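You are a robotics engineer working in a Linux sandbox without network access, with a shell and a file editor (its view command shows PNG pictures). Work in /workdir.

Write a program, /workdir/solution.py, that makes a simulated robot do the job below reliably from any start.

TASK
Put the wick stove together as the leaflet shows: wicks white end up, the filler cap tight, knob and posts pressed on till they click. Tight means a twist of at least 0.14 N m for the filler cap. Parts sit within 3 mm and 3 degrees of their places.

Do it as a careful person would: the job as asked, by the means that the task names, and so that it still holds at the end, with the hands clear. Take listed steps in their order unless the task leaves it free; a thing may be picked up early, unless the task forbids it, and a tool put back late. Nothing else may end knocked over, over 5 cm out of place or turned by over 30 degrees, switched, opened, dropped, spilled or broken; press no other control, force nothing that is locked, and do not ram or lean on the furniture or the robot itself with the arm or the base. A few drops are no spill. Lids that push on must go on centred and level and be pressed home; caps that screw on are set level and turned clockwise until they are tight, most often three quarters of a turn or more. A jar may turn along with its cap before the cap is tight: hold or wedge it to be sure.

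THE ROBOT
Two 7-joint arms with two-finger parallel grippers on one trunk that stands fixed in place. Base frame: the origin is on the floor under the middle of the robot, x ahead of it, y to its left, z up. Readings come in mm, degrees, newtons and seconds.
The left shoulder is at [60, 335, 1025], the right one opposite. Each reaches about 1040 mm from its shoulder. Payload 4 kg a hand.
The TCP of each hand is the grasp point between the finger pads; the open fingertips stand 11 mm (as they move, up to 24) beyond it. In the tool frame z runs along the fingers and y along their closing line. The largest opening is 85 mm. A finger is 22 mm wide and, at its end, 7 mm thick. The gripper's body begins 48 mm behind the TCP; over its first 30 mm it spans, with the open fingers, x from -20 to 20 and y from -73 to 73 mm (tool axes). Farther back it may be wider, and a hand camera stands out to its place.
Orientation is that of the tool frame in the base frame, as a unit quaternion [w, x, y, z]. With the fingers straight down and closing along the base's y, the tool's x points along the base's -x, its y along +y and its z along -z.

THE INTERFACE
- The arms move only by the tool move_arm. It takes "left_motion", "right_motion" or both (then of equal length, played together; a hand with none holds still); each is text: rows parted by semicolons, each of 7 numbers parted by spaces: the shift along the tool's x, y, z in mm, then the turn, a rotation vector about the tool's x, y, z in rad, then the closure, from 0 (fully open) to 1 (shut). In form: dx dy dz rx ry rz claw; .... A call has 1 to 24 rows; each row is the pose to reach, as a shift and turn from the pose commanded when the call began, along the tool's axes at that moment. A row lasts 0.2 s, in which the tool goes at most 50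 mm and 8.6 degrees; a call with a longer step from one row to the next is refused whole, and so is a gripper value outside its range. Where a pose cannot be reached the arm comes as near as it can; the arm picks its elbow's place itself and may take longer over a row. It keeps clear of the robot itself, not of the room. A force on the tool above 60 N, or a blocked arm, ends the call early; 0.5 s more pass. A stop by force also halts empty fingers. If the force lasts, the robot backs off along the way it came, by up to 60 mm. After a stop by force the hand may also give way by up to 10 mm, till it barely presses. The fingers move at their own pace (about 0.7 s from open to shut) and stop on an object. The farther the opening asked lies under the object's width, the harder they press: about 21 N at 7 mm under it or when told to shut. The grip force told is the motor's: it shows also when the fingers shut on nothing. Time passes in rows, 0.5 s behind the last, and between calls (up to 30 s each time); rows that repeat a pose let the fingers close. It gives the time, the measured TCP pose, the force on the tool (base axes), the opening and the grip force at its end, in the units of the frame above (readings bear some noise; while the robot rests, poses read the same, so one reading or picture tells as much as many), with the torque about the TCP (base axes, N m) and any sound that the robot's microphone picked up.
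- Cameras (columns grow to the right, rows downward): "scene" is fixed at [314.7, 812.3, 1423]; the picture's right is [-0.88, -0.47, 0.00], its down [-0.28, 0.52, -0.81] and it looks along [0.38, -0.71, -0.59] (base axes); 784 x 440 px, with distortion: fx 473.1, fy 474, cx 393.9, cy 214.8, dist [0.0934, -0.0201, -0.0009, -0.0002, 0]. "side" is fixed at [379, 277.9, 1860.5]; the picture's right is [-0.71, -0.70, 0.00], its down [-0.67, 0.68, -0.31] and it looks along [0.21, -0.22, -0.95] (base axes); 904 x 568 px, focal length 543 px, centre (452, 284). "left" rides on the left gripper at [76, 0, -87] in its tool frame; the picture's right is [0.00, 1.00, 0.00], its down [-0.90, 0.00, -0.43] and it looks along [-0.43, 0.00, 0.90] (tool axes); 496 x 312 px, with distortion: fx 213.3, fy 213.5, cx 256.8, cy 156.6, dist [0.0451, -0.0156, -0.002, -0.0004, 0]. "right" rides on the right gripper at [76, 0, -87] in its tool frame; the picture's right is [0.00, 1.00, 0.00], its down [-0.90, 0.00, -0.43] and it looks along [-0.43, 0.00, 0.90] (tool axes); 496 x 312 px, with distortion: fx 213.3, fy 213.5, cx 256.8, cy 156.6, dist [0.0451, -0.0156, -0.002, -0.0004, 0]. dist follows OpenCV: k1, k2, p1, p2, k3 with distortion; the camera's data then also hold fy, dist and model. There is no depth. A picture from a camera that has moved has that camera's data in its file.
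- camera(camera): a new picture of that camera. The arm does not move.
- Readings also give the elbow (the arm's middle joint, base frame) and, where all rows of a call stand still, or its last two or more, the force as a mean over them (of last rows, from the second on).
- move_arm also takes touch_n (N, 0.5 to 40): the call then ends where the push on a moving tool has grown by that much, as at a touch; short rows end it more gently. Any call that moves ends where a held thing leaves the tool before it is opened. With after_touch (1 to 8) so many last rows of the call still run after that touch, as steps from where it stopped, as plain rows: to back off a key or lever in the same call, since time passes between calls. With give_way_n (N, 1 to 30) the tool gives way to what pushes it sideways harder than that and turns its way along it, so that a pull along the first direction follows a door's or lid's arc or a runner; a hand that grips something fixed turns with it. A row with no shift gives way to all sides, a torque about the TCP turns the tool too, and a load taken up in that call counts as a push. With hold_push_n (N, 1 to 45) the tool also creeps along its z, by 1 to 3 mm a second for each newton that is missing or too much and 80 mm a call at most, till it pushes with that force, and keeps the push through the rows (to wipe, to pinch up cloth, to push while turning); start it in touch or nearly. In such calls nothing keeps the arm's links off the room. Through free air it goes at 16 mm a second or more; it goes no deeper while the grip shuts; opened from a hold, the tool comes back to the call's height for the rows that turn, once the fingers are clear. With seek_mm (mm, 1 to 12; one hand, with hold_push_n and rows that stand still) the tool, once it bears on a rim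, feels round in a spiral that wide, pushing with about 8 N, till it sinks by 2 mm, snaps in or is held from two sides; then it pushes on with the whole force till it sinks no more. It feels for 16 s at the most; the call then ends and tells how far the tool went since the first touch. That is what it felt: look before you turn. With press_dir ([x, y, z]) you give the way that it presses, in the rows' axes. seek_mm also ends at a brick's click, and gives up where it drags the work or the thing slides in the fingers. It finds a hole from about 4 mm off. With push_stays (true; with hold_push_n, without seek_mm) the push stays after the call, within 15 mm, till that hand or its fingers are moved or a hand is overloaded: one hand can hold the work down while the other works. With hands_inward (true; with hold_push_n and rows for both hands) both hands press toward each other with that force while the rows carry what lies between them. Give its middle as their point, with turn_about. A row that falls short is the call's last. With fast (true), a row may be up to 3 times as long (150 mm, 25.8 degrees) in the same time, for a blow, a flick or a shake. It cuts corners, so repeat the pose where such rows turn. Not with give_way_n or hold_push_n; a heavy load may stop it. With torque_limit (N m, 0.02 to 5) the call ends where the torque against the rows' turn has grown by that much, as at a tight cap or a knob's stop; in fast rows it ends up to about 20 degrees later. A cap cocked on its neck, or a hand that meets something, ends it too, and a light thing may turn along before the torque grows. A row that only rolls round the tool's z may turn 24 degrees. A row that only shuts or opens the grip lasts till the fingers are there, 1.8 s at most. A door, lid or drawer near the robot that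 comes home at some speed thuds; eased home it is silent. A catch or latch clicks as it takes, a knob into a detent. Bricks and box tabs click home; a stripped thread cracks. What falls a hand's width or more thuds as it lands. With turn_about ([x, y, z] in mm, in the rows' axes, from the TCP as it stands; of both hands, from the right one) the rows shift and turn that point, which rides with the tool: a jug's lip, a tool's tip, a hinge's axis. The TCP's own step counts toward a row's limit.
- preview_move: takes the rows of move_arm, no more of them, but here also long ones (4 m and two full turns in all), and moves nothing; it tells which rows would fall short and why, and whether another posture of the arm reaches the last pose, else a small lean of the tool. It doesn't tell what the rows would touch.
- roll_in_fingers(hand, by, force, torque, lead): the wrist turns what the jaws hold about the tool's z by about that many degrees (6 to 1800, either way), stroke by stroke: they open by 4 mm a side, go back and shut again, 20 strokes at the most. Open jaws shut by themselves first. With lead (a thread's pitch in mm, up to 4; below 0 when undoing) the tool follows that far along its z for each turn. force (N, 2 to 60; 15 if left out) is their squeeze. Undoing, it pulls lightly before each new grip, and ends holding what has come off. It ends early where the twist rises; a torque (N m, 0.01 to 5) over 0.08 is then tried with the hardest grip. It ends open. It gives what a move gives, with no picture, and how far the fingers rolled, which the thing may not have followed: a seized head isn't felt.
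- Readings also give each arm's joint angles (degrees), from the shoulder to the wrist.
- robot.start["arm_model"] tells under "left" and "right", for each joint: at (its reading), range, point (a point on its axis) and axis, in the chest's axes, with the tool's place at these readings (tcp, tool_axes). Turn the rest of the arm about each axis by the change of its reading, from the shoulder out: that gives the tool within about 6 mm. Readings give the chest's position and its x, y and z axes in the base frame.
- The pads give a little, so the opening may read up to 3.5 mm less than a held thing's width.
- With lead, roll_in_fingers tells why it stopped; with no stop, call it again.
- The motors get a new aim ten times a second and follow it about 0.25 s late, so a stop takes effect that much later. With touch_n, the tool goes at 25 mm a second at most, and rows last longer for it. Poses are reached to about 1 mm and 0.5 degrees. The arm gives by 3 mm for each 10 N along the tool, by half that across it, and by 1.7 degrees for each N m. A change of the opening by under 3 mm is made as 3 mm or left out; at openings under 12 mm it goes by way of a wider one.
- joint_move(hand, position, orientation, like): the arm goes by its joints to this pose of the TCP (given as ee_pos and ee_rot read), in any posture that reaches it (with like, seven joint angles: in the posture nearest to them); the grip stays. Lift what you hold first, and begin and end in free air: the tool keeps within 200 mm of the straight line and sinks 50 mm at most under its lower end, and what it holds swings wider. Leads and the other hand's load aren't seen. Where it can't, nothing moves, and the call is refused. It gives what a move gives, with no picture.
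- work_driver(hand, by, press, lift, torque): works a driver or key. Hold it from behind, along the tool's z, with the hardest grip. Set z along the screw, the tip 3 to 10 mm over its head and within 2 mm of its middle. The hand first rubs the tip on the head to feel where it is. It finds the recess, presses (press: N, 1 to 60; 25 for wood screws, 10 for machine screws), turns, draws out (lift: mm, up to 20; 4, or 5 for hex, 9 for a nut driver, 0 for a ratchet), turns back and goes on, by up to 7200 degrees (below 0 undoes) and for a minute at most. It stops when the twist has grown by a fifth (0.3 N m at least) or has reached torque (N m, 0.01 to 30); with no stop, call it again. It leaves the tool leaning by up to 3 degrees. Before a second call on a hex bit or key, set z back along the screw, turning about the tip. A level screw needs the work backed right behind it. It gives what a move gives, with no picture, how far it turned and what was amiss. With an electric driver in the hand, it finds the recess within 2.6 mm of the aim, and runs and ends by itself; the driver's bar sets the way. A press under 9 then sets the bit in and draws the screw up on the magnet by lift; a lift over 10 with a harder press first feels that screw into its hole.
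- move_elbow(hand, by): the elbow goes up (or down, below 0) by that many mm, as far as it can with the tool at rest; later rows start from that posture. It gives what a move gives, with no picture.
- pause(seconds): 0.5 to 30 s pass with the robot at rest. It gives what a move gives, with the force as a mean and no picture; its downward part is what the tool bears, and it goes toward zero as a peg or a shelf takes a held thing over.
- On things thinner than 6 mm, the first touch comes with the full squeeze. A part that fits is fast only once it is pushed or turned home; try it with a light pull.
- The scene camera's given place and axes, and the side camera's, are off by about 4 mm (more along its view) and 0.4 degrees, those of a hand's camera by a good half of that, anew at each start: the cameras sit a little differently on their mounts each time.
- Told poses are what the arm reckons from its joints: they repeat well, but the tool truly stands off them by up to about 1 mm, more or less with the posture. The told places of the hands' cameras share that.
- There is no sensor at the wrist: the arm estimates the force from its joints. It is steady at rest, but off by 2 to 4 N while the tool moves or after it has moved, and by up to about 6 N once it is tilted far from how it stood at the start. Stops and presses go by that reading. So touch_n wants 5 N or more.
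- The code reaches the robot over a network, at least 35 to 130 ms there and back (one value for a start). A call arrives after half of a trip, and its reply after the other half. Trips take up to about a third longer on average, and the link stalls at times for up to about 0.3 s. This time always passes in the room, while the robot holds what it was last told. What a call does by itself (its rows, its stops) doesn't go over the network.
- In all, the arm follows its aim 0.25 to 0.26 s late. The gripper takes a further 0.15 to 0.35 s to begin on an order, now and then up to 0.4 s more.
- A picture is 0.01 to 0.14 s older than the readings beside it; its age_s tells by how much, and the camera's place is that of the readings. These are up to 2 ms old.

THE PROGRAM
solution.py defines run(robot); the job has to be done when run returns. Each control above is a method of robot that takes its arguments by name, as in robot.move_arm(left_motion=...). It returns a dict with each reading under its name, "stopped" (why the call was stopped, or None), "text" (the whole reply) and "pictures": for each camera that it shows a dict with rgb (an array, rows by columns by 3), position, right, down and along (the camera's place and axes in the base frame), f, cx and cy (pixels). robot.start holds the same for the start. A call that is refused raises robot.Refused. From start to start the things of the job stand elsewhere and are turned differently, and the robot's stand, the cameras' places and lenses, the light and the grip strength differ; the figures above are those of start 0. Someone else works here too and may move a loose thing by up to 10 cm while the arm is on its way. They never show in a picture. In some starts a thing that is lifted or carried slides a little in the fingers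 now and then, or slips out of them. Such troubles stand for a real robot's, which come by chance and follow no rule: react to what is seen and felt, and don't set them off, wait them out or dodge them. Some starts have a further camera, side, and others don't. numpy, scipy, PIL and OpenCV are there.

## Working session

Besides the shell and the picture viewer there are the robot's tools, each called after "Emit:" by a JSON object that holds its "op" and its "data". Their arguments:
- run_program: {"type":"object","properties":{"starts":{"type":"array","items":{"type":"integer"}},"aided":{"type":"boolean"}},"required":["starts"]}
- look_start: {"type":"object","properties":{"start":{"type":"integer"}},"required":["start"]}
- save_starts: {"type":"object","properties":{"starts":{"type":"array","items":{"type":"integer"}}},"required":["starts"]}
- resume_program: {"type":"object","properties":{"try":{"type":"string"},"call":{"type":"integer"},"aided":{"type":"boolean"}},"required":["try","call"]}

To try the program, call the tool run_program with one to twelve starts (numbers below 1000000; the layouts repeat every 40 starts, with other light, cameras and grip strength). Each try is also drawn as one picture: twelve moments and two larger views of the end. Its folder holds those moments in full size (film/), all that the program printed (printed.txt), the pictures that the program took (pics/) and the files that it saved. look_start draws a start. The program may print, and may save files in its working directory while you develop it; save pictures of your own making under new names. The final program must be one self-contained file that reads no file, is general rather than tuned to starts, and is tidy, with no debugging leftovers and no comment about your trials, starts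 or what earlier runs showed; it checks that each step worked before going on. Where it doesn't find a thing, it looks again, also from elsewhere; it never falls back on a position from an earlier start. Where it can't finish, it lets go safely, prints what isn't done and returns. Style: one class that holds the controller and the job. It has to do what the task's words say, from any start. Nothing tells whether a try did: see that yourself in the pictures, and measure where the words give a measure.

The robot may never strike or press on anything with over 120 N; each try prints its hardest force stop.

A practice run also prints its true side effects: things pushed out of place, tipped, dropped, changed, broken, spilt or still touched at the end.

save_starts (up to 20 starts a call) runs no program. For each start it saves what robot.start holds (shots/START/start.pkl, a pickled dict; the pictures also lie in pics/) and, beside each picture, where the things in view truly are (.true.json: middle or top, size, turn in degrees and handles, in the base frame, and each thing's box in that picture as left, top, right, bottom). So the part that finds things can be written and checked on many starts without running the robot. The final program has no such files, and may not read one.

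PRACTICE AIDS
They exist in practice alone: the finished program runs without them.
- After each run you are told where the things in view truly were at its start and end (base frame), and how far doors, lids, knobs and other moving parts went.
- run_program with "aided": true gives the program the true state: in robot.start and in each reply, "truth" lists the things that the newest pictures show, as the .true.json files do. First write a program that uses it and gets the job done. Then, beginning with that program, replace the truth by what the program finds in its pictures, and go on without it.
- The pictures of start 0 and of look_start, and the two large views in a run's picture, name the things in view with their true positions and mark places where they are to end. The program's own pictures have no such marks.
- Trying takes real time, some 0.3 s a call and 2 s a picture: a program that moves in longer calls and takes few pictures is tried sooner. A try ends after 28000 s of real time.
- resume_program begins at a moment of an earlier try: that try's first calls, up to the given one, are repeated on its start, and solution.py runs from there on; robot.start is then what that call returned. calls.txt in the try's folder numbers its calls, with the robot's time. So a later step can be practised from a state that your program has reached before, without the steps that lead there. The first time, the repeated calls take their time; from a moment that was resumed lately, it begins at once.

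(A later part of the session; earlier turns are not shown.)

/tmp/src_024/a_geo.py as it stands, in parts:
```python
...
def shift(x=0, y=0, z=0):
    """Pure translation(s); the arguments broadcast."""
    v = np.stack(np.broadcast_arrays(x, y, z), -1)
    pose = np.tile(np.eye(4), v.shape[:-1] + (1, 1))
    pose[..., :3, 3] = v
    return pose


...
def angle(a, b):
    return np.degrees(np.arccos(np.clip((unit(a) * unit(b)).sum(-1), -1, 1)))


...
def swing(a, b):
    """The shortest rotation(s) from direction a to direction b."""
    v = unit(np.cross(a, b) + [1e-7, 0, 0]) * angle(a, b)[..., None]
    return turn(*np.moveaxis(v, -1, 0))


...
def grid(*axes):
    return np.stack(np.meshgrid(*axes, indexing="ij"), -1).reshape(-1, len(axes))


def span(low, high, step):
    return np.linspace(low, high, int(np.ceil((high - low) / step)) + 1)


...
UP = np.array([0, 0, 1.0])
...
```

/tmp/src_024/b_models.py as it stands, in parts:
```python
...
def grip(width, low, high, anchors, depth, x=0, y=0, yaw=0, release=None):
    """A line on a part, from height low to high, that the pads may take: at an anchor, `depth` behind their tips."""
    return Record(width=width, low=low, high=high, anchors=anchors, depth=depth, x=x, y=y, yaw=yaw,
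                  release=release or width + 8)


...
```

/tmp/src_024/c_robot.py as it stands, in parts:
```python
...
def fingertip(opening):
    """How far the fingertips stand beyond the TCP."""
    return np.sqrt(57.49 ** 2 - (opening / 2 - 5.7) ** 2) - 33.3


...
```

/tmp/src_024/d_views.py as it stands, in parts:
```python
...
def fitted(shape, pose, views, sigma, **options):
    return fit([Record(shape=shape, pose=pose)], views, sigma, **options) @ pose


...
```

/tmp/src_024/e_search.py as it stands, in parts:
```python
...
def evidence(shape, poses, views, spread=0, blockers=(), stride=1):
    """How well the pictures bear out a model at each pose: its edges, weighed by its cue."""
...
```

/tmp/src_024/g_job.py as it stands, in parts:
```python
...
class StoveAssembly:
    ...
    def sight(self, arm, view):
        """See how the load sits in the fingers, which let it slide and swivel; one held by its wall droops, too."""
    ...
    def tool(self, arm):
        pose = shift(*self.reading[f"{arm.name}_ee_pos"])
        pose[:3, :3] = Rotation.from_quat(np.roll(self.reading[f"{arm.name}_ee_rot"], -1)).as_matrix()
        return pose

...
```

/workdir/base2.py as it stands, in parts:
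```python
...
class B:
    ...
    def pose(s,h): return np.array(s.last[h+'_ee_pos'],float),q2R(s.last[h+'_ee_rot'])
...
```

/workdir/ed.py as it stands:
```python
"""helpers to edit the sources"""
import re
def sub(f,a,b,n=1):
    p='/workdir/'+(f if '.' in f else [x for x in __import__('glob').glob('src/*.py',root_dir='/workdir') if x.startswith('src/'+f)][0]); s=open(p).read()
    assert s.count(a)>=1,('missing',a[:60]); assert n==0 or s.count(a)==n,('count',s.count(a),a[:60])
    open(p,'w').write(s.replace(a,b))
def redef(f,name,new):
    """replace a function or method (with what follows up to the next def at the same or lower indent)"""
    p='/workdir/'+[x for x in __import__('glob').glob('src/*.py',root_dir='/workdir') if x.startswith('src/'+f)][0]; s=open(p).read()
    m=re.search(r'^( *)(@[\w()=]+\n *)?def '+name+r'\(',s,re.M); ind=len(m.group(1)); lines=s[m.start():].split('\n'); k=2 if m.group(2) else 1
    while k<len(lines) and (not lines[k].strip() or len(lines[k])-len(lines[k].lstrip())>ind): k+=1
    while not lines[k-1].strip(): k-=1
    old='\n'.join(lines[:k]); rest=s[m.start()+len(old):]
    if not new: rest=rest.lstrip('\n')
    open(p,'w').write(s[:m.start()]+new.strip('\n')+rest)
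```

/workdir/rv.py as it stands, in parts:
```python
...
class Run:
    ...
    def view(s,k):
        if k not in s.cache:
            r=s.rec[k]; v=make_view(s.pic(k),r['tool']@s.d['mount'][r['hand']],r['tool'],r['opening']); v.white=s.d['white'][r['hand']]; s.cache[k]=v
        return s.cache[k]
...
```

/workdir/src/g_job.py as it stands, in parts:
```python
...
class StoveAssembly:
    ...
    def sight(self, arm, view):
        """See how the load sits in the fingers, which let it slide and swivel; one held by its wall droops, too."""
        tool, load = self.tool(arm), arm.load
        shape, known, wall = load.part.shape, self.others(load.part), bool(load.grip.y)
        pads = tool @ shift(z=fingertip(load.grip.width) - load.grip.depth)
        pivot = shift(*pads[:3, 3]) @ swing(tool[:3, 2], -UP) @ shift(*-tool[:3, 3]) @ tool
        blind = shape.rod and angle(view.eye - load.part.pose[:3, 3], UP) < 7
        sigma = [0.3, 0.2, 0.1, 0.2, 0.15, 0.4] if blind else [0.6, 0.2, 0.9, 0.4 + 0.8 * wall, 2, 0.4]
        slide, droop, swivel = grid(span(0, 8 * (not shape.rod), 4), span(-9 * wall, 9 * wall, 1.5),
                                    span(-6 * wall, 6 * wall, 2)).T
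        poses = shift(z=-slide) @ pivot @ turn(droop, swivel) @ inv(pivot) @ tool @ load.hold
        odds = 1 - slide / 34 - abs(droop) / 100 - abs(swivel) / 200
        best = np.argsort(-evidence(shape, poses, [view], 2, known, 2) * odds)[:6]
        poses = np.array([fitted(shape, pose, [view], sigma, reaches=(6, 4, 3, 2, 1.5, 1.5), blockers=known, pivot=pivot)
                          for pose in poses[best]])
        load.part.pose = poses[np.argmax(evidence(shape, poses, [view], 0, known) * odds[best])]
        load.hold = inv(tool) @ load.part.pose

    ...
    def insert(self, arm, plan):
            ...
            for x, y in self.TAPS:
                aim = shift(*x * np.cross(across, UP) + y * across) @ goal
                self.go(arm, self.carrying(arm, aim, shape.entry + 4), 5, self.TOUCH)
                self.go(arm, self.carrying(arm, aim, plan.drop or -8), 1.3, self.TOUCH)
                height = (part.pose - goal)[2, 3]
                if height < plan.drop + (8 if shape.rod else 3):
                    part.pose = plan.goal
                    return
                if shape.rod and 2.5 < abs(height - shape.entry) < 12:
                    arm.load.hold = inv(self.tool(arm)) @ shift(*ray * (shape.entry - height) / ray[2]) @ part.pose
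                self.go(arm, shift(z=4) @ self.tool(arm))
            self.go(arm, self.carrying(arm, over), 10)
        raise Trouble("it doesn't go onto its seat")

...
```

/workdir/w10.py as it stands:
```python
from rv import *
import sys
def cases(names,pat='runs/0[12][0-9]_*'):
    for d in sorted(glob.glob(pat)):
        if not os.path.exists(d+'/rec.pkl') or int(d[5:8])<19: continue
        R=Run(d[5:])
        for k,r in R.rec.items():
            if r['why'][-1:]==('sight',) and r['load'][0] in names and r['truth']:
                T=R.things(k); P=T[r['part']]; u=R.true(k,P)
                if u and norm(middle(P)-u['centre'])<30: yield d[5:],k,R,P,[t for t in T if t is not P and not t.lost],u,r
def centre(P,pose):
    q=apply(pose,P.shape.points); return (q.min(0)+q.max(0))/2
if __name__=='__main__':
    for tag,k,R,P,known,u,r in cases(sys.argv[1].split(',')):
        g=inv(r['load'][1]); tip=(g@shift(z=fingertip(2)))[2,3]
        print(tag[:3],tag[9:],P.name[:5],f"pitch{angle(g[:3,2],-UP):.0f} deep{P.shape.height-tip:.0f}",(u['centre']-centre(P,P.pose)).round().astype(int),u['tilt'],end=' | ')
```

View /workdir/v/a.png

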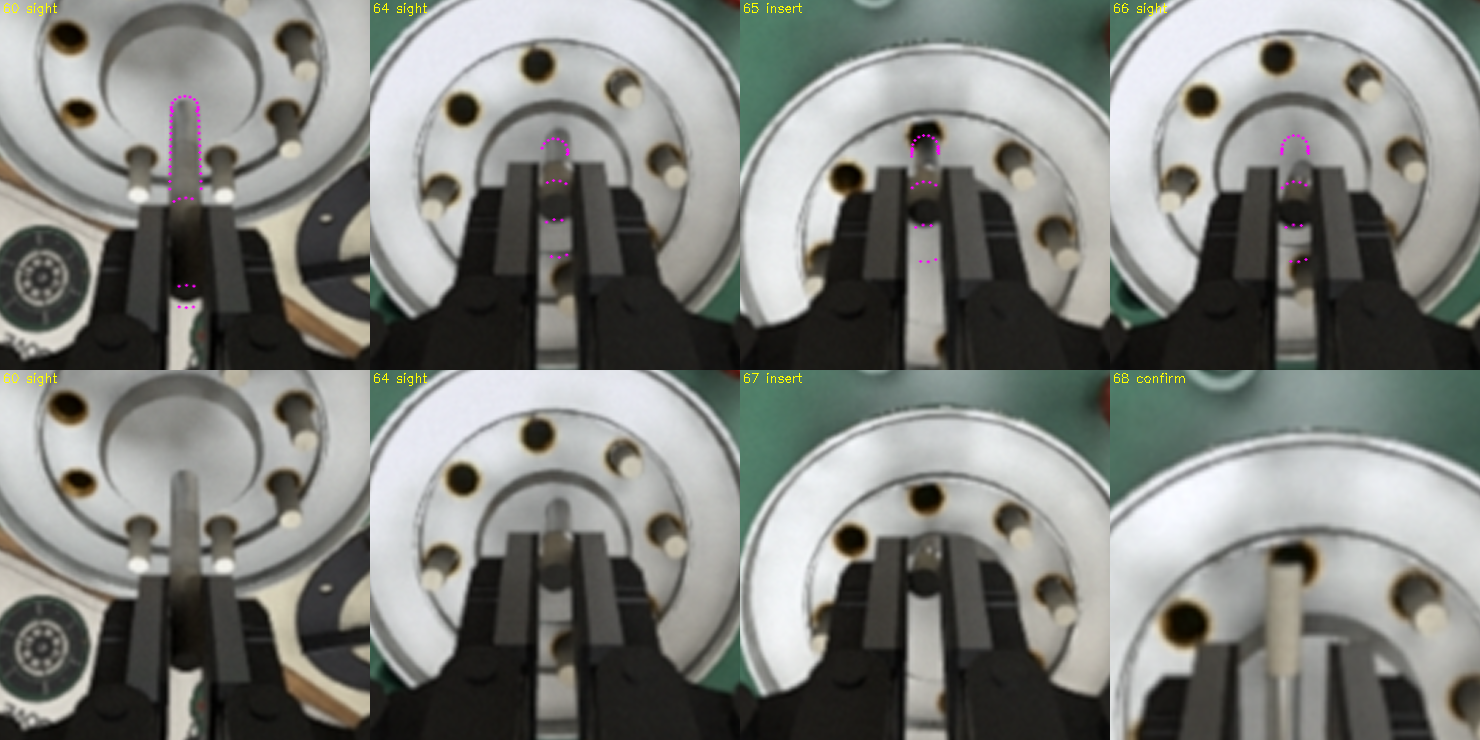

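```bash
cd /workdir && cat > w14.py <<'E'
from w10 import *
rows=[]
for tag,k,R,P,known,u,r in cases(['wick','post']):
    if R.rec.get(k-1,{}).get('why',('',))[-1]!='pick': continue
    v=R.view(k); tool=r['tool']; _,hold,grip=r['load']; shape=P.shape
    pads = tool @ shift(z=fingertip(grip.width) - grip.depth)
    pivot = shift(*pads[:3, 3]) @ swing(tool[:3, 2], -UP) @ shift(*-tool[:3, 3]) @ tool
    blind=angle(v.eye - P.pose[:3, 3], UP) < 7
    sigma = [0.3, 0.2, 0.1, 0.2, 0.15, 0.4] if blind else [0.6, 0.2, 0.9, 0.4, 2, 0.4]
    S=np.array([0,4,8,12,16])
    poses=np.array([fitted(shape,p,[v],sigma,reaches=(6,4,3,2,1.5,1.5),blockers=known,pivot=pivot) for p in shift(z=-S)@tool@hold])
    ev=evidence(shape,poses,[v],0,known); true=centre(P,P.pose)[2]-u['centre'][2]
    rows.append((tag,k,P.name,true,ev,[centre(P,p)[2]-u['centre'][2] for p in poses],blind,angle(inv(hold)[:3,2],-UP)))
pickle.dump(rows,open('/tmp/w14.pkl','wb'))
for n in ('wick','post'):
    t=np.array([r[3] for r in rows if r[2]==n]); print(n,len(t),np.sort(t)[-25:].round(1))
for r in rows:
    if r[3]>2.5 or (r[4]*(1-np.arange(5)*4/60)).argmax()>0: print(r[0],r[1],r[2],f'true{r[3]:.1f}',r[4].round(2),np.round(r[5]).astype(int),int(r[6]),round(r[7]))
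E
python w14.py | tail -70
```

```text
wick 392 [ 1.7  1.7  1.8  1.8  1.8  1.8  1.8  1.8  1.9  1.9  1.9  1.9  1.9  1.9  1.9  1.9  2.   2.   2.   2.   2.3  2.3  2.5  2.9 13.9]
post 48 [0.2 0.2 0.2 0.2 0.3 0.4 0.5 0.5 0.6 0.6 0.8 0.8 0.9 1.  1.  1.1 1.1 1.1 1.3 1.5 1.5 1.7 1.9 2.2 2.5]
019_start13 41 wick true2.5 [0.08 0.07 0.06 0.06 0.05] [  3  -1  -5  -9 -13] 1 30
019_start13 53 wick true1.7 [0.18 0.2  0.12 0.13 0.14] [  2  -2  -6 -10 -14] 0 15
019_start13 61 wick true1.7 [0.16 0.18 0.15 0.16 0.16] [  1  -2  -6 -10 -14] 0 15
019_start19 32 wick true0.7 [0.07 0.09 0.08 0.06 0.06] [  1  -3  -7 -11 -15] 1 30
019_start19 48 wick true1.0 [0.16 0.17 0.15 0.11 0.09] [  1  -3  -6 -11 -15] 0 15
019_start19 52 wick true0.9 [0.13 0.14 0.11 0.11 0.12] [  1  -3  -7 -11 -15] 0 15
019_start27 48 wick true-0.7 [0.07 0.07 0.07 0.07 0.06] [ -1  -5  -9 -13 -17] 1 30
019_start5 112 post true0.4 [0.16 0.18 0.19 0.15 0.15] [  0  -5  -8 -12 -15] 0 15
020_start11 52 wick true1.5 [0.13 0.15 0.12 0.11 0.11] [  1  -2  -6 -10 -14] 0 15
020_start11 60 wick true1.1 [0.12 0.13 0.11 0.07 0.08] [  1  -3  -7 -11 -15] 1 30
020_start11 105 post true0.3 [0.17 0.19 0.15 0.15 0.15] [  0  -4  -8 -12 -16] 1 30
020_start12 36 wick true1.9 [0.19 0.2  0.14 0.15 0.11] [  1  -2  -6 -10 -14] 0 15
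020_start12 55 wick true0.7 [0.17 0.18 0.13 0.14 0.14] [  0  -3  -7 -11 -15] 0 15
020_start27 40 wick true-1.4 [0.11 0.13 0.12 0.09 0.06] [ -1  -5  -9 -13 -17] 1 30
020_start38 181 post true-0.4 [0.12 0.16 0.16 0.13 0.13] [  0  -4  -9 -13 -16] 0 15
020_start4 71 wick true-0.3 [0.14 0.15 0.11 0.05 0.04] [ -1  -4  -8 -12 -16] 0 15
020_start5 113 post true-0.7 [0.13 0.14 0.15 0.13 0.12] [ -1  -5  -8 -12 -16] 0 15
020_start6 60 wick true0.0 [0.13 0.14 0.1  0.12 0.04] [  0  -3  -8 -12 -16] 0 15
020_start9 105 post true0.5 [0.13 0.15 0.16 0.12 0.11] [  1  -4  -7 -12 -15] 0 15
021_start14 52 wick true-0.4 [0.2  0.22 0.12 0.13 0.05] [ -1  -4  -8 -12 -17] 0 15
021_start14 113 post true1.1 [0.14 0.15 0.18 0.19 0.15] [  2  -2  -7 -10 -15] 0 15
021_start17 64 wick true0.9 [0.15 0.16 0.14 0.09 0.1 ] [  0  -3  -6 -11 -15] 0 15
021_start18 70 wick true0.4 [0.15 0.16 0.11 0.09 0.05] [  0  -3  -7 -11 -16] 0 15
021_start18 127 post true1.7 [0.13 0.16 0.16 0.14 0.13] [  3  -3  -6 -11 -14] 0 15
021_start3 44 wick true1.9 [0.16 0.18 0.15 0.15 0.14] [  2  -2  -6 -10 -14] 0 15
021_start3 60 wick true2.9 [0.16 0.18 0.13 0.14 0.06] [  2  -1  -5  -9 -13] 0 15
021_start38 116 post true-0.8 [0.14 0.14 0.17 0.16 0.16] [ -1  -4  -9 -12 -17] 0 15
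021_start7 36 wick true-0.1 [0.15 0.17 0.14 0.15 0.16] [  0  -4  -8 -12 -16] 0 15
021_start7 202 wick true1.3 [0.11 0.12 0.08 0.04 0.07] [  1  -2  -6 -11 -15] 0 60
022_start11 40 wick true1.0 [0.1  0.12 0.09 0.11 0.11] [  1  -3  -7 -11 -15] 0 15
022_start11 44 wick true2.0 [0.15 0.16 0.12 0.11 0.12] [  2  -2  -5 -10 -14] 0 15
022_start11 48 wick true1.6 [0.16 0.18 0.12 0.15 0.15] [  1  -2  -6 -10 -14] 0 15
022_start11 52 wick true1.4 [0.13 0.14 0.09 0.1  0.1 ] [  1  -2  -6 -10 -15] 0 15
022_start16 102 post true1.5 [0.13 0.14 0.12 0.11 0.08] [  1  -3  -7 -11 -15] 1 30
022_start8 51 wick true2.0 [0.16 0.18 0.18 0.12 0.07] [  2  -2  -5 -10 -14] 0 15
023_start65 47 wick true2.0 [0.16 0.17 0.15 0.11 0.14] [  1  -2  -5 -10 -14] 0 15
023_start65 113 post true1.0 [0.11 0.13 0.15 0.15 0.11] [  2  -3  -7 -11 -15] 0 15
023_start69 102 post true1.1 [0.15 0.17 0.18 0.19 0.15] [  2  -4  -7 -10 -15] 0 15
023_start70 69 wick true-0.3 [0.15 0.16 0.11 0.12 0.14] [  0  -4  -8 -12 -16] 0 15
023_start70 85 wick true-0.2 [0.13 0.15 0.08 0.09 0.07] [  0  -3  -8 -12 -16] 0 15
023_start70 89 wick true0.7 [0.14 0.17 0.1  0.1  0.12] [  1  -3  -7 -11 -15] 0 15
023_start70 93 wick true0.7 [0.16 0.17 0.11 0.13 0.12] [  0  -3  -7 -11 -15] 0 15
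023_start71 115 post true1.5 [0.15 0.17 0.15 0.15 0.15] [  1  -2  -7 -10 -15] 0 15
023_start72 56 wick true0.5 [0.13 0.14 0.1  0.12 0.14] [  1  -3  -7 -11 -16] 0 15
023_start73 40 wick true1.3 [0.15 0.17 0.12 0.14 0.1 ] [  1  -2  -6 -11 -15] 0 15
024_start106 40 wick true-0.1 [0.14 0.15 0.13 0.08 0.08] [ -1  -4  -7 -12 -16] 0 15
024_start106 64 wick true13.9 [0.12 0.13 0.12 0.16 0.19] [14 10  6  2 -2] 0 15
024_start106 198 post true-0.7 [0.14 0.17 0.17 0.13 0.12] [ -1  -5  -8 -13 -16] 0 15
024_start41 114 post true2.2 [0.14 0.16 0.17 0.14 0.14] [  3  -2  -6 -10 -13] 0 15
024_start75 77 wick true1.7 [0.14 0.16 0.12 0.13 0.13] [  1  -2  -6 -10 -14] 0 15
024_start76 40 wick true0.5 [0.15 0.17 0.1  0.1  0.12] [  0  -3  -7 -12 -16] 0 15
024_start76 68 wick true1.1 [0.17 0.19 0.18 0.15 0.1 ] [  1  -3  -6 -10 -15] 0 45
024_start76 72 wick true1.1 [0.15 0.17 0.12 0.13 0.11] [  1  -2  -6 -11 -15] 0 15
024_start76 76 wick true0.8 [0.18 0.19 0.11 0.1  0.12] [  0  -3  -7 -11 -15] 0 15
024_start76 153 post true0.2 [0.15 0.17 0.13 0.13 0.14] [  0  -3  -8 -12 -16] 0 15
024_start77 56 wick true0.3 [0.13 0.14 0.12 0.06 0.09] [  0  -3  -7 -12 -16] 0 0
024_start79 44 wick true1.9 [0.1  0.11 0.07 0.05 0.05] [  2  -2  -6 -10 -14] 0 15
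```

```bash
cd /workdir && python - <<'E'
from ed import *
sub('g_','''        slide, droop, swivel = grid(span(0, 8 * (not shape.rod), 4), span(-9 * wall, 9 * wall, 1.5),
                                    span(-6 * wall, 6 * wall, 2)).T
''','''        slide, droop, swivel = grid(span(0, 16, 4), span(-9 * wall, 9 * wall, 1.5), span(-6 * wall, 6 * wall, 2)).T
''')
sub('g_','odds = 1 - slide / 34 - abs(droop)','odds = np.maximum(1 - slide / (10 if shape.rod else 34), 0.72) - abs(droop)')
sub('g_','if shape.rod and 2.5 < abs(height - shape.entry) < 12:','if shape.rod and -12 < height - shape.entry < 18 and abs(height - shape.entry) > 2.5:')
E
cat > w15.py <<'E'
from w10 import *
E={}
for tag,k,R,P,known,u,r in cases(sys.argv[1].split(',')):
    J=object.__new__(StoveAssembly); J.things=known+[P]; J.tool=lambda arm:r['tool']
    arm=Record(load=Record(part=P,hold=r['load'][1],grip=r['load'][2])); e0=centre(P,P.pose)-u['centre']
    J.sight(arm,R.view(k)); e=centre(P,P.pose)-u['centre']; E.setdefault(P.name,[]).append(e)
    if abs(e).max()>3.5: print(tag,k,P.name,e0.round(1),e.round(1),u['tilt'])
for n,e in E.items(): e=np.array(e); print(n,len(e),'mean',e.mean(0),'rms',np.sqrt((e**2).mean(0)))
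E
python w15.py "wick,post,knob" & python w15.py "heat shield,outer chimney,inner chimney,flame spreader,pan support,filler cap" > /tmp/o.txt; wait; cat /tmp/o.txt
```

```text
021_start11 113 post [ 1.7 -3.8  0.1] [ 1.4 -3.6 -0. ] 2
021_start14 113 post [-0.2 -0.7  1.1] [ -0.8  -1.1 -10.3] 1
021_start18 129 post [-6.  -0.8 13.9] [-7.6 -6.1 -1.4] 8
023_start70 14 knob [0.2 1.5 0.1] [ 0.2  1.6 -7.9] 63
023_start70 16 knob [ 0.1  1.8 -7.8] [ 0.1  1.9 -7.8] 63
023_start70 21 knob [ 0.8  0.7 -0.1] [ 0.9  0.8 -4.2] 66
023_start70 28 knob [ 0.1 -0.1 -0.3] [-0.2 -0.4 -8. ] 59
023_start70 30 knob [ 1.1  1.3 -4.5] [ 1.4  1.5 -5.1] 54
024_start106 16 knob [-1.2  0.2 -1.5] [-2.3 -0.9 -3.6] 0
024_start106 66 wick [ 1.8 -5.  12. ] [ 1.8 -5.4 -3.9] 11
knob 55 mean [-0.22 -0.06 -1.1 ] rms [0.7  0.79 2.34]
wick 393 mean [-0.    0.08  0.23] rms [0.52 0.64 0.93]
post 50 mean [-0.31 -0.25  0.05] rms [1.22 1.17 1.86]
020_start38 81 filler cap [ 0.5 -0.4  0.5] [-0.1 -0.2 -7.7] 178
filler cap 63 mean [-0.21  0.34 -0.73] rms [0.63 0.75 1.68]
inner chimney 53 mean [-0.25  0.21 -0.68] rms [0.66 0.58 1.11]
flame spreader 50 mean [-0.27  0.08  0.07] rms [0.6  0.57 0.88]
outer chimney 79 mean [-0.22  0.1  -1.17] rms [0.67 0.73 1.34]
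heat shield 57 mean [-0.05  0.43 -1.06] rms [0.71 0.9  1.44]
pan support 43 mean [-0.24  0.34  0.22] rms [0.51 0.62 0.8 ]
```

```bash
cd /workdir && python - <<'E'
from ed import *
sub('g_','34), 0.72) - abs(droop)','34), 0.68) - abs(droop)')
E
grep -h "inspect" runs/024_*/log.txt | cut -c1-150 | awk '{print $6,$7}' | tr '\n' ' '; echo; for s in 106 75 76; do echo "== $s"; grep -n -B5 -A4 "TROUBLE" runs/024_start$s/log.txt | grep -v "tap True" | cut -c1-170 | tail -$([ $s = 106 ] && echo 28 || echo 34); done
```

```text
0.36} misfit0.38 askew {'ev': 0.37} misfit0.42 0.37} misfit0.34 0.43} misfit0.29 0.46} misfit0.25 0.37} misfit0.24 0.49} misfit0.26 0.42} misfit0.53 0.45} misfit0.33 0.42} misfit0.40 0.36} misfit0.18 0.48} misfit0.15 0.43} misfit0.74 0.46} misfit0.11 0.46} misfit0.68 0.34} misfit0.72 0.48} misfit0.48 0.43} misfit0.48 0.47} misfit0.70 0.38} misfit0.50 0.34} misfit0.34 0.45} misfit0.25 0.44} misfit0.50 0.44} misfit0.20 0.41} misfit0.23 0.34} misfit0.10 0.41} misfit0.39 0.38} misfit0.45 0.42} misfit0.12 0.4} misfit0.61 0.35} misfit0.50 0.39} misfit0.26 0.39} misfit0.50 0.45} misfit0.38 0.5} misfit0.45 0.38} misfit0.60 0.51} misfit0.20 0.45} misfit0.48 0.47} misfit0.59 
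== 106
--
303:1123/167 TROUBLE bring>insert it doesn't go onto its seat {'ev': 0.19, 's': 0.31}
304-1133/169  locate outer chimney [  57.8 -180.3   45.8] T1 {'ev': 0.19, 's': 0.33} err[-1.2  0.3  0.4] T1/0
305-1133/169  plan_fitting outer chimney right c1.7 w2/18 pitch15 at[-16.5  45.5  99.5] drop0
306-1139/170  pick ev0.21 moved[-0.5  0.8 -1.1] w3.1 f18.0 err[-1.3  0.8 -0.7] T0/0
307-1142/171    sight hold[ 2.  -0.2  2.1]r[-0.1  2.6  0.4] err[-0.2 -0.1 -1.2] T3/3
--
325-1195/183  inspect {'ev': 0.22, 's': 0.37} misfit0.34 err[-0.4  0.4 -1.3] T1/0
326-1201/185 locate post rack [ -59.7 -349.9   82.1] T0 {'ev': 0.22, 's': 0.23} 
327-1221/193  plan_fitting post right c1.6 w12/28 pitch15 at[  2.2   3.9 154.6] drop0
328-1226/194  pick ev0.13 moved[0.4 0.  0.2] w12.1 f21.9 err[-0.5  0.9 -0.1] T0/0
329-1228/194    ! ['right hand out of reach, approached as far as the arm can: row 13 (row 13: joint 4 at its end (1 is at the shoulder); short by 32.0 mm and 7.0 degrees
330:1228/194 TROUBLE bring>insert>travel the arm didn't get there {'ev': 0.13, 's': 0.23}
331-1237/196   find_in_holes True {'ev': 0.3, 's': 0.23}
332-1237/196  locate post [ -59.7 -309.9   82.2] T0 {'ev': 0.3, 's': 0.23} err[-0.6  0.9 -0.2] T0/0
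333-1237/196  plan_fitting post right c1.6 w12/28 pitch15 at[  1.2   4.3 154.6] drop0
334-1242/197  pick ev0.14 moved[-0.   0.1  0.1] w12.1 f21.8 err[-0.6  1.  -0.1] T0/0
--
354-1297/207    ! ['heard: snap']
355-1297/207  press True F[-1.5, -2.5, 17.2]
356-1301/208  confirm ev0.3 misfit0.16 err[  -1.5 -156.2   -1.5] T0/0
357-1309/210  locate pan support [ 14.2 273.7   0.2] T178 {'ev': 0.3, 's': 0.22} err[ -1.8  -0.8 -10. ] T178/0
358-1309/210  plan_fitting pan support none
359:1309/210 TROUBLE bring>lay_aside there is no way to take it {'ev': 0.3, 's': 0.22}
360-1313/212  locate pan support [ 15.6 274.6   9.2] T0 {'ev': 0.3, 's': 0.48} err[-0.2  0.4 -1.2] T0/0
361-1313/212  plan_fitting pan support left c0.8 w3.6/19.6 pitch0 at[-19.5  33.8  30.6] drop0
362-1318/213  pick ev0.32 moved[-0.2  0.   0.1] w3.9 f19.0 err[-0.5  0.4 -1.1] T0/0
363-1322/214    sight hold[-0.3 -0.1 -0.8]r[ 0.1 -0.3 -0.1] err[-0.5  0.1 -0.1] T0/0
== 75
8-63/17    ! ['heard: snap']
9-63/17  press True F[-3.4, 5.2, 22.0]
10-67/18  confirm ev0.5 misfit0.30 err[0.5 1.2 2. ] T0/0
11-83/22  locate filler cap [-146.6  389.3    8. ] T0 {'ev': 0.5, 's': 0.35} err[ 0.5 -0.2  2.2] T0/0 cpu7
12-83/22  plan_fitting filler cap left c0.8 w30/46 pitch0 at[ 0.  -0.  28.9] drop0
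13:87/23 TROUBLE bring>pick it is no longer in its place {'ev': 0.0, 's': 0.35}
14-124/35  locate filler cap [-179.7  340.7    8. ] T0 {'ev': 0.0, 's': 0.34} err[0.4 0.2 2.2] T0/0 cpu46
15-124/35  plan_fitting filler cap left c0.9 w30/46 pitch0 at[ 0.   0.  28.9] drop0
16-131/36  pick ev0.24 moved[ 0.1  0.2 -0.8] w29.9 f35.3 err[0.4 0.3 1.4] T1/0
17-135/37    sight hold[ 0.6 -0.   1. ]r[-0.  -0.1 -0. ] err[ 0.  -1.   0.8] T0/0
--
82-422/91  inspect {'ev': 0.23, 's': 0.46} misfit0.68 err[ 0.8  0.3 -1. ] T1/0
83-429/93  locate flame spreader [-139.6 -365.9   13.5] T1 {'ev': 0.23, 's': 0.44} err[ 0.3 -0.3  2.5] T1/0
84-429/93  plan_fitting flame spreader left c1.2 w12/28 pitch15 at[ 4.5 -2.6 38. ] drop0
85-436/94  pick ev0.38 moved[-0.3  0.3 -1.5] w13.9 f35.1 err[-0.1 -0.2  1.1] T1/0
86-437/94    ! ['stopped in row 4 (left hand): the held thing left the tool']
87:437/94 TROUBLE bring>insert>travel it slipped out of the fingers {'ev': 0.38, 's': 0.44}
88-463/104  locate flame spreader [-142.5 -367.3   13.2] T1 {'ev': 0.38, 's': 0.42} err[-0.4  0.3  2.3] T1/0 cpu24
89-463/104  plan_fitting flame spreader left c1.5 w12/28 pitch15 at[-3.7  3.7 38. ] drop0
90-472/105  pick ev0.4 moved[ 0.3 -0.2 -1.3] w13.6 f35.1 err[-0.2  0.1  1. ] T1/0
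91-476/106    sight hold[-0.2  0.   1. ]r[-0.   0.2 -0. ] err[-0.2 -0.2 -0.1] T0/1
--
111-536/123    tap False z104.1 F[-1.0, 0.6, 3.7]
112-539/124  confirm ev0.22 misfit0.66 err[-0.7  0.2  0.4] T1/0
113-545/126  inspect {'ev': 0.22, 's': 0.43} misfit0.48 err[-0.8 -0.4 -0.3] T1/0
114-550/128 locate post rack [ -60.4 -350.3   82. ] T0 {'ev': 0.22, 's': 0.33} 
115-570/136  plan_fitting post left c1.7 w12/28 pitch15 at[  1.3   2.3 147.8] drop0
116:574/137 TROUBLE bring>pick it is no longer in its place {'ev': 0.11, 's': 0.33}
117-582/139   find_in_holes True {'ev': 0.32, 's': 0.33}
118-582/139  locate post [ -59.8 -310.3   81.8] T0 {'ev': 0.32, 's': 0.33} err[0.3 0.1 2. ] T0/0
119-582/139  plan_fitting post left c1.4 w12/28 pitch15 at[ -1.9  -1.9 147.8] drop0
120-587/140  pick ev0.14 moved[ 0.2  0.1 -0.5] w11.9 f35.0 err[0.3 0.1 1.5] T0/0
== 76
30-216/41    tap False z80.9 F[1.7, -0.5, 0.1]
31-219/42  confirm ev0.26 misfit0.11 err[-0.5 -0.7  0.2] T0/0
32-219/42  plan_fitting wick left c1.3 w7.6/23.6 pitch15 at[ 4.4  2.5 74. ] drop10
33-225/43  pick ev0.47 moved[0.3 0.2 0.1] w8.0 f31.0 err[-0.3  0.1  0.6] T0/0
34-226/43    ! ['stopped in row 7 (left hand): the held thing left the tool']
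35:226/43 TROUBLE bring>insert>travel it slipped out of the fingers {'ev': 0.47, 's': 0.37}
36-233/45   find_in_holes False {'ev': 0.05, 's': 0.37}
37-260/55  locate wick [-195.9  181.8   51.8] T148 {'ev': 0.05, 's': 0.23} err[-2.5 -0.1  3.1] T148/31 cpu42
38-260/55  plan_fitting wick none
39-267/56   pick ev0.18 moved[ 2.1  0.2 -1.9] w7.6 f30.4 err[-0.9 -0.1  0.9] T149/31
--
99-500/108  confirm ev0.28 misfit0.18 err[-0.4 -0.1  0.3] T0/0
100-504/110  inspect {'ev': 0.28, 's': 0.34} misfit0.34 err[-0.1  0.   1.8] T1/0
101-513/112  locate outer chimney [  70.2 -200.4   45.3] T0 {'ev': 0.28, 's': 0.38} err[-0.4 -0.4  0.6] T0/0
102-513/112  plan_fitting outer chimney right c2.5 w2/18 pitch30 at[-45.7  17.2  97.9] drop0
103:522/113 TROUBLE bring>pick the fingers missed it {'ev': 0.21, 's': 0.38}
104-549/123  locate outer chimney [   8.8 -196.5   45.2] T0 {'ev': 0.21, 's': 0.37} err[ 0.1 -0.6  0.4] T0/0 cpu26
105-549/123  plan_fitting outer chimney left c2.4 w2/18 pitch30 at[ 45.7 -17.2  97.9] drop0
106-557/124  pick ev0.22 moved[-0.5  0.3 -0.3] w3.6 f26.5 err[-0.3 -0.5  0.1] T0/0
107-560/125    sight hold[-0.8  1.6 -1.3]r[-1.2  0.  -0.3] err[ 0.1 -1.  -1.1] T1/1
```

```bash
cd /workdir && grep -n -B6 -A14 "out of reach" runs/024_start106/moves.txt | cut -c1-420; grep -l "out of reach" runs/02[2-4]*/log.txt; sed -n 36,52p runs/024_start76/log.txt | cut -c1-150;  grep -A12 "slipped" runs/024_start74/log.txt | cut -c1-150
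```

```text
1356-1222 t2329.7 move_ r n8  p[542.9, -266.5, 938.2] F[0.6, 0.7, -0.3] w28.1 f0.0 J[28, 26, 18, 96, 7, 52, -68] 
1357-1224 t2330.8 move_ r n2  p[544.6, -268.4, 930.1] F[0.3, -0.3, -1.2] w28.1 f0.0 J[28, 27, 18, 97, 7, 50, -68] 
1358-1225 t2333.3 move_ r n10 {'touch_n': 7} p[550.4, -276.3, 896.9] F[1.2, -0.1, 0.0] w28.1 f0.0 J[26, 30, 17, 99, 7, 45, -68] 
1359-1226 t2334.7 move_ r n2  p[550.4, -276.3, 897.0] F[1.2, -0.1, 0.2] w12.1 f21.9 J[26, 30, 17, 99, 7, 45, -68] 
1360-#  pick ev0.13 moved[0.4 0.  0.2] w12.1 f21.9 err[-0.5  0.9 -0.1] T0/0
1361-1227 t2340.3 move_ r n4  p[550.5, -275.6, 943.6] F[1.7, -1.7, -0.8] w12.1 f21.6 J[27, 26, 18, 95, 7, 52, -67] 
1362:1228 t2344.7 move_ r n18  p[722.0, 28.8, 992.2] F[1.9, -1.5, -2.3] w12.1 f21.8 J[28, 68, -6, 2, 4, 97, 3] ['right hand out of reach, approached as far as the arm can: row 13 (row 13: joint 4 at its end (1 is at the shoulder); short by 32.0 mm and 7.0 degrees)']
1363:#    ! ['right hand out of reach, approached as far as the arm can: row 13 (row 13: joint 4 at its end (1 is at the shoulder); short by 32.0 mm and 7.0 degrees)']
1364-# TROUBLE bring>insert>travel the arm didn't get there {'ev': 0.13, 's': 0.23}
1365-1229 t2351.3 move_ r n13  p[551.4, -276.8, 944.0] F[-0.2, -0.8, -1.7] w12.1 f22.0 J[27, 26, 18, 95, 7, 52, -66] 
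1366-1230 t2353.3 move_ r n3 {'touch_n': 10} p[550.2, -276.8, 911.7] F[0.5, -1.0, 0.4] w12.1 f21.8 J[27, 29, 18, 98, 6, 48, -66] 
1367-1231 t2357.3 move_ r n16 {'touch_n': 7} p[550.7, -276.3, 897.2] F[0.5, -0.3, -0.2] w12.1 f21.5 J[26, 30, 18, 99, 6, 45, -67] ['stopped in row 16 (right hand): TOUCH']
1368-1232 t2358.4 move_ r n2  p[550.6, -276.2, 897.1] F[0.8, -0.5, -0.8] w19.9 f0.1 J[27, 30, 18, 99, 6, 45, -67] 
1369-1233 t2360.2 move_ r n6  p[543.5, -267.3, 940.3] F[0.5, -1.0, -2.1] w19.9 f0.1 J[28, 26, 18, 96, 7, 52, -67] 
1370-1234 t2363.3 move_ r n9  p[573.8, -279.5, 963.1] F[0.4, -0.4, 0.2] w85.0 f0.0 J[5, 39, 0, 66, -1, 84, -5] 
1371-1236 t2368.2 move_ r n18  p[542.8, -260.5, 963.9] F[0.3, -0.7, -0.9] w85.0 f0.0 J[-3, 29, -26, 88, 24, 66, 89] 
1372-#   find_in_holes True {'ev': 0.3, 's': 0.23}
1373-#  locate post [ -59.7 -309.9   82.2] T0 {'ev': 0.3, 's': 0.23} err[-0.6  0.9 -0.2] T0/0
1374-#  plan_fitting post right c1.6 w12/28 pitch15 at[  1.2   4.3 154.6] drop0
1375-1238 t2376.9 move_ r n24  p[542.6, -267.0, 939.9] F[-0.7, -3.4, -1.8] w28.5 f0.1 J[27, 26, 16, 97, 8, 52, -67] 
1376-1240 t2378.1 move_ r n2  p[545.1, -268.9, 930.0] F[1.4, -2.5, -0.7] w28.5 f0.0 J[26, 27, 16, 98, 8, 50, -67] 
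1377-1241 t2380.6 move_ r n10 {'touch_n': 7} p[549.7, -275.5, 896.2] F[0.1, 0.1, 0.6] w28.5 f0.2 J[25, 30, 16, 100, 7, 44, -66] 
runs/022_start22/log.txt
runs/022_start23/log.txt
runs/023_start68/log.txt
runs/024_start106/log.txt
233/45   find_in_holes False {'ev': 0.05, 's': 0.37}
260/55  locate wick [-195.9  181.8   51.8] T148 {'ev': 0.05, 's': 0.23} err[-2.5 -0.1  3.1] T148/31 cpu42
260/55  plan_fitting wick none
267/56   pick ev0.18 moved[ 2.1  0.2 -1.9] w7.6 f30.4 err[-0.9 -0.1  0.9] T149/31
274/56  lay_aside done cpu33
274/56   find_in_holes False {'ev': 0.18, 's': 0.23}
300/66  locate wick [-184.8 -110.9    3.7] T90 {'ev': 0.18, 's': 0.8} err[-0.4  0.1 -0. ] T90/90 cpu40
300/66  plan_fitting wick left c6.6 w7.6/23.6 pitch45 at[21.9  0.  52.3] drop26
311/67  pick ev0.26 moved[-0.2 -0.1 -0. ] w7.6 f30.8 err[-0.3  0.1  0.3] T89/90
316/68    sight hold[0.1 0.1 0. ]r[-0.1  0.3 -0.1] err[-0.5 -0.2  1.1] T0/1
319/69   register [-0.1 -0.1  0.3]r[0.  0.  0.1] err[-0.5 -0.4  1.5] T0/1
321/69    tap False z87.6 F[1.9, -0.5, 0.3]
324/70  confirm ev0.23 misfit0.18 err[-0.5  0.1  0.2] T0/0
324/70  plan_fitting wick left c1.3 w7.6/23.6 pitch15 at[ 4.4  2.5 74. ] drop10
330/71  pick ev0.46 moved[ 0.2 -0.1  0.2] w8.0 f30.8 err[-0.2 -0.2  0.7] T0/0
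334/72    sight hold[-0.4 -0.1  0.1]r[ 0.1 -0.4  0. ] err[-0.2  0.3  1. ] T0/0
337/73   register [-0.1  0.2  0.5]r[ 0.1 -0.1  0.1] err[-0.6 -0.5  1.1] T0/1
578/132 TROUBLE bring>insert>travel it slipped out of the fingers {'ev': 0.21, 's': 0.29}
578/132   find_in_holes False {'ev': 0.21, 's': 0.29}
602/142  locate post [  15.4 -145.3   45.7] T60 {'ev': 0.21, 's': 0.59} err[ -30.5 -223.4  -99.9] T60/0 cpu70
602/142  plan_fitting post right c3.9 w12/28 pitch60 at[14.9 -0.  92.6] drop0
609/143  pick ev0.47 moved[ 0.5 -0.2 -2.1] w11.6 f23.5 err[ -30.8 -223.7 -101. ] T60/0
614/144    sight hold[ 0.7  0.1 -0.5]r[-0.   0.5  0.1] err[  15.5 -145.2   26.9] T1/0
617/145   register [-0.5 -1.   0.2]r[-0.  -0.  -0.2] err[  -0.2 -154.9   21.3] T0/0
619/145    tap True z63.8 F[0.6, 1.8, 0.2]
620/145    ! ['heard: snap']
620/145  press True F[-2.0, 0.0, 16.6]
624/146  confirm ev0.47 misfit0.13 err[   0.4 -154.7   -0.8] T0/0
630/148  locate pan support [ 34.6 300.4   9.3] T0 {'ev': 0.47, 's': 0.46} err[-0.2  0.4 -0.2] T0/0
630/148  plan_fitting pan support left c0.7 w3.6/19.6 pitch0 at[-19.5 -33.8  30.6] drop0
```

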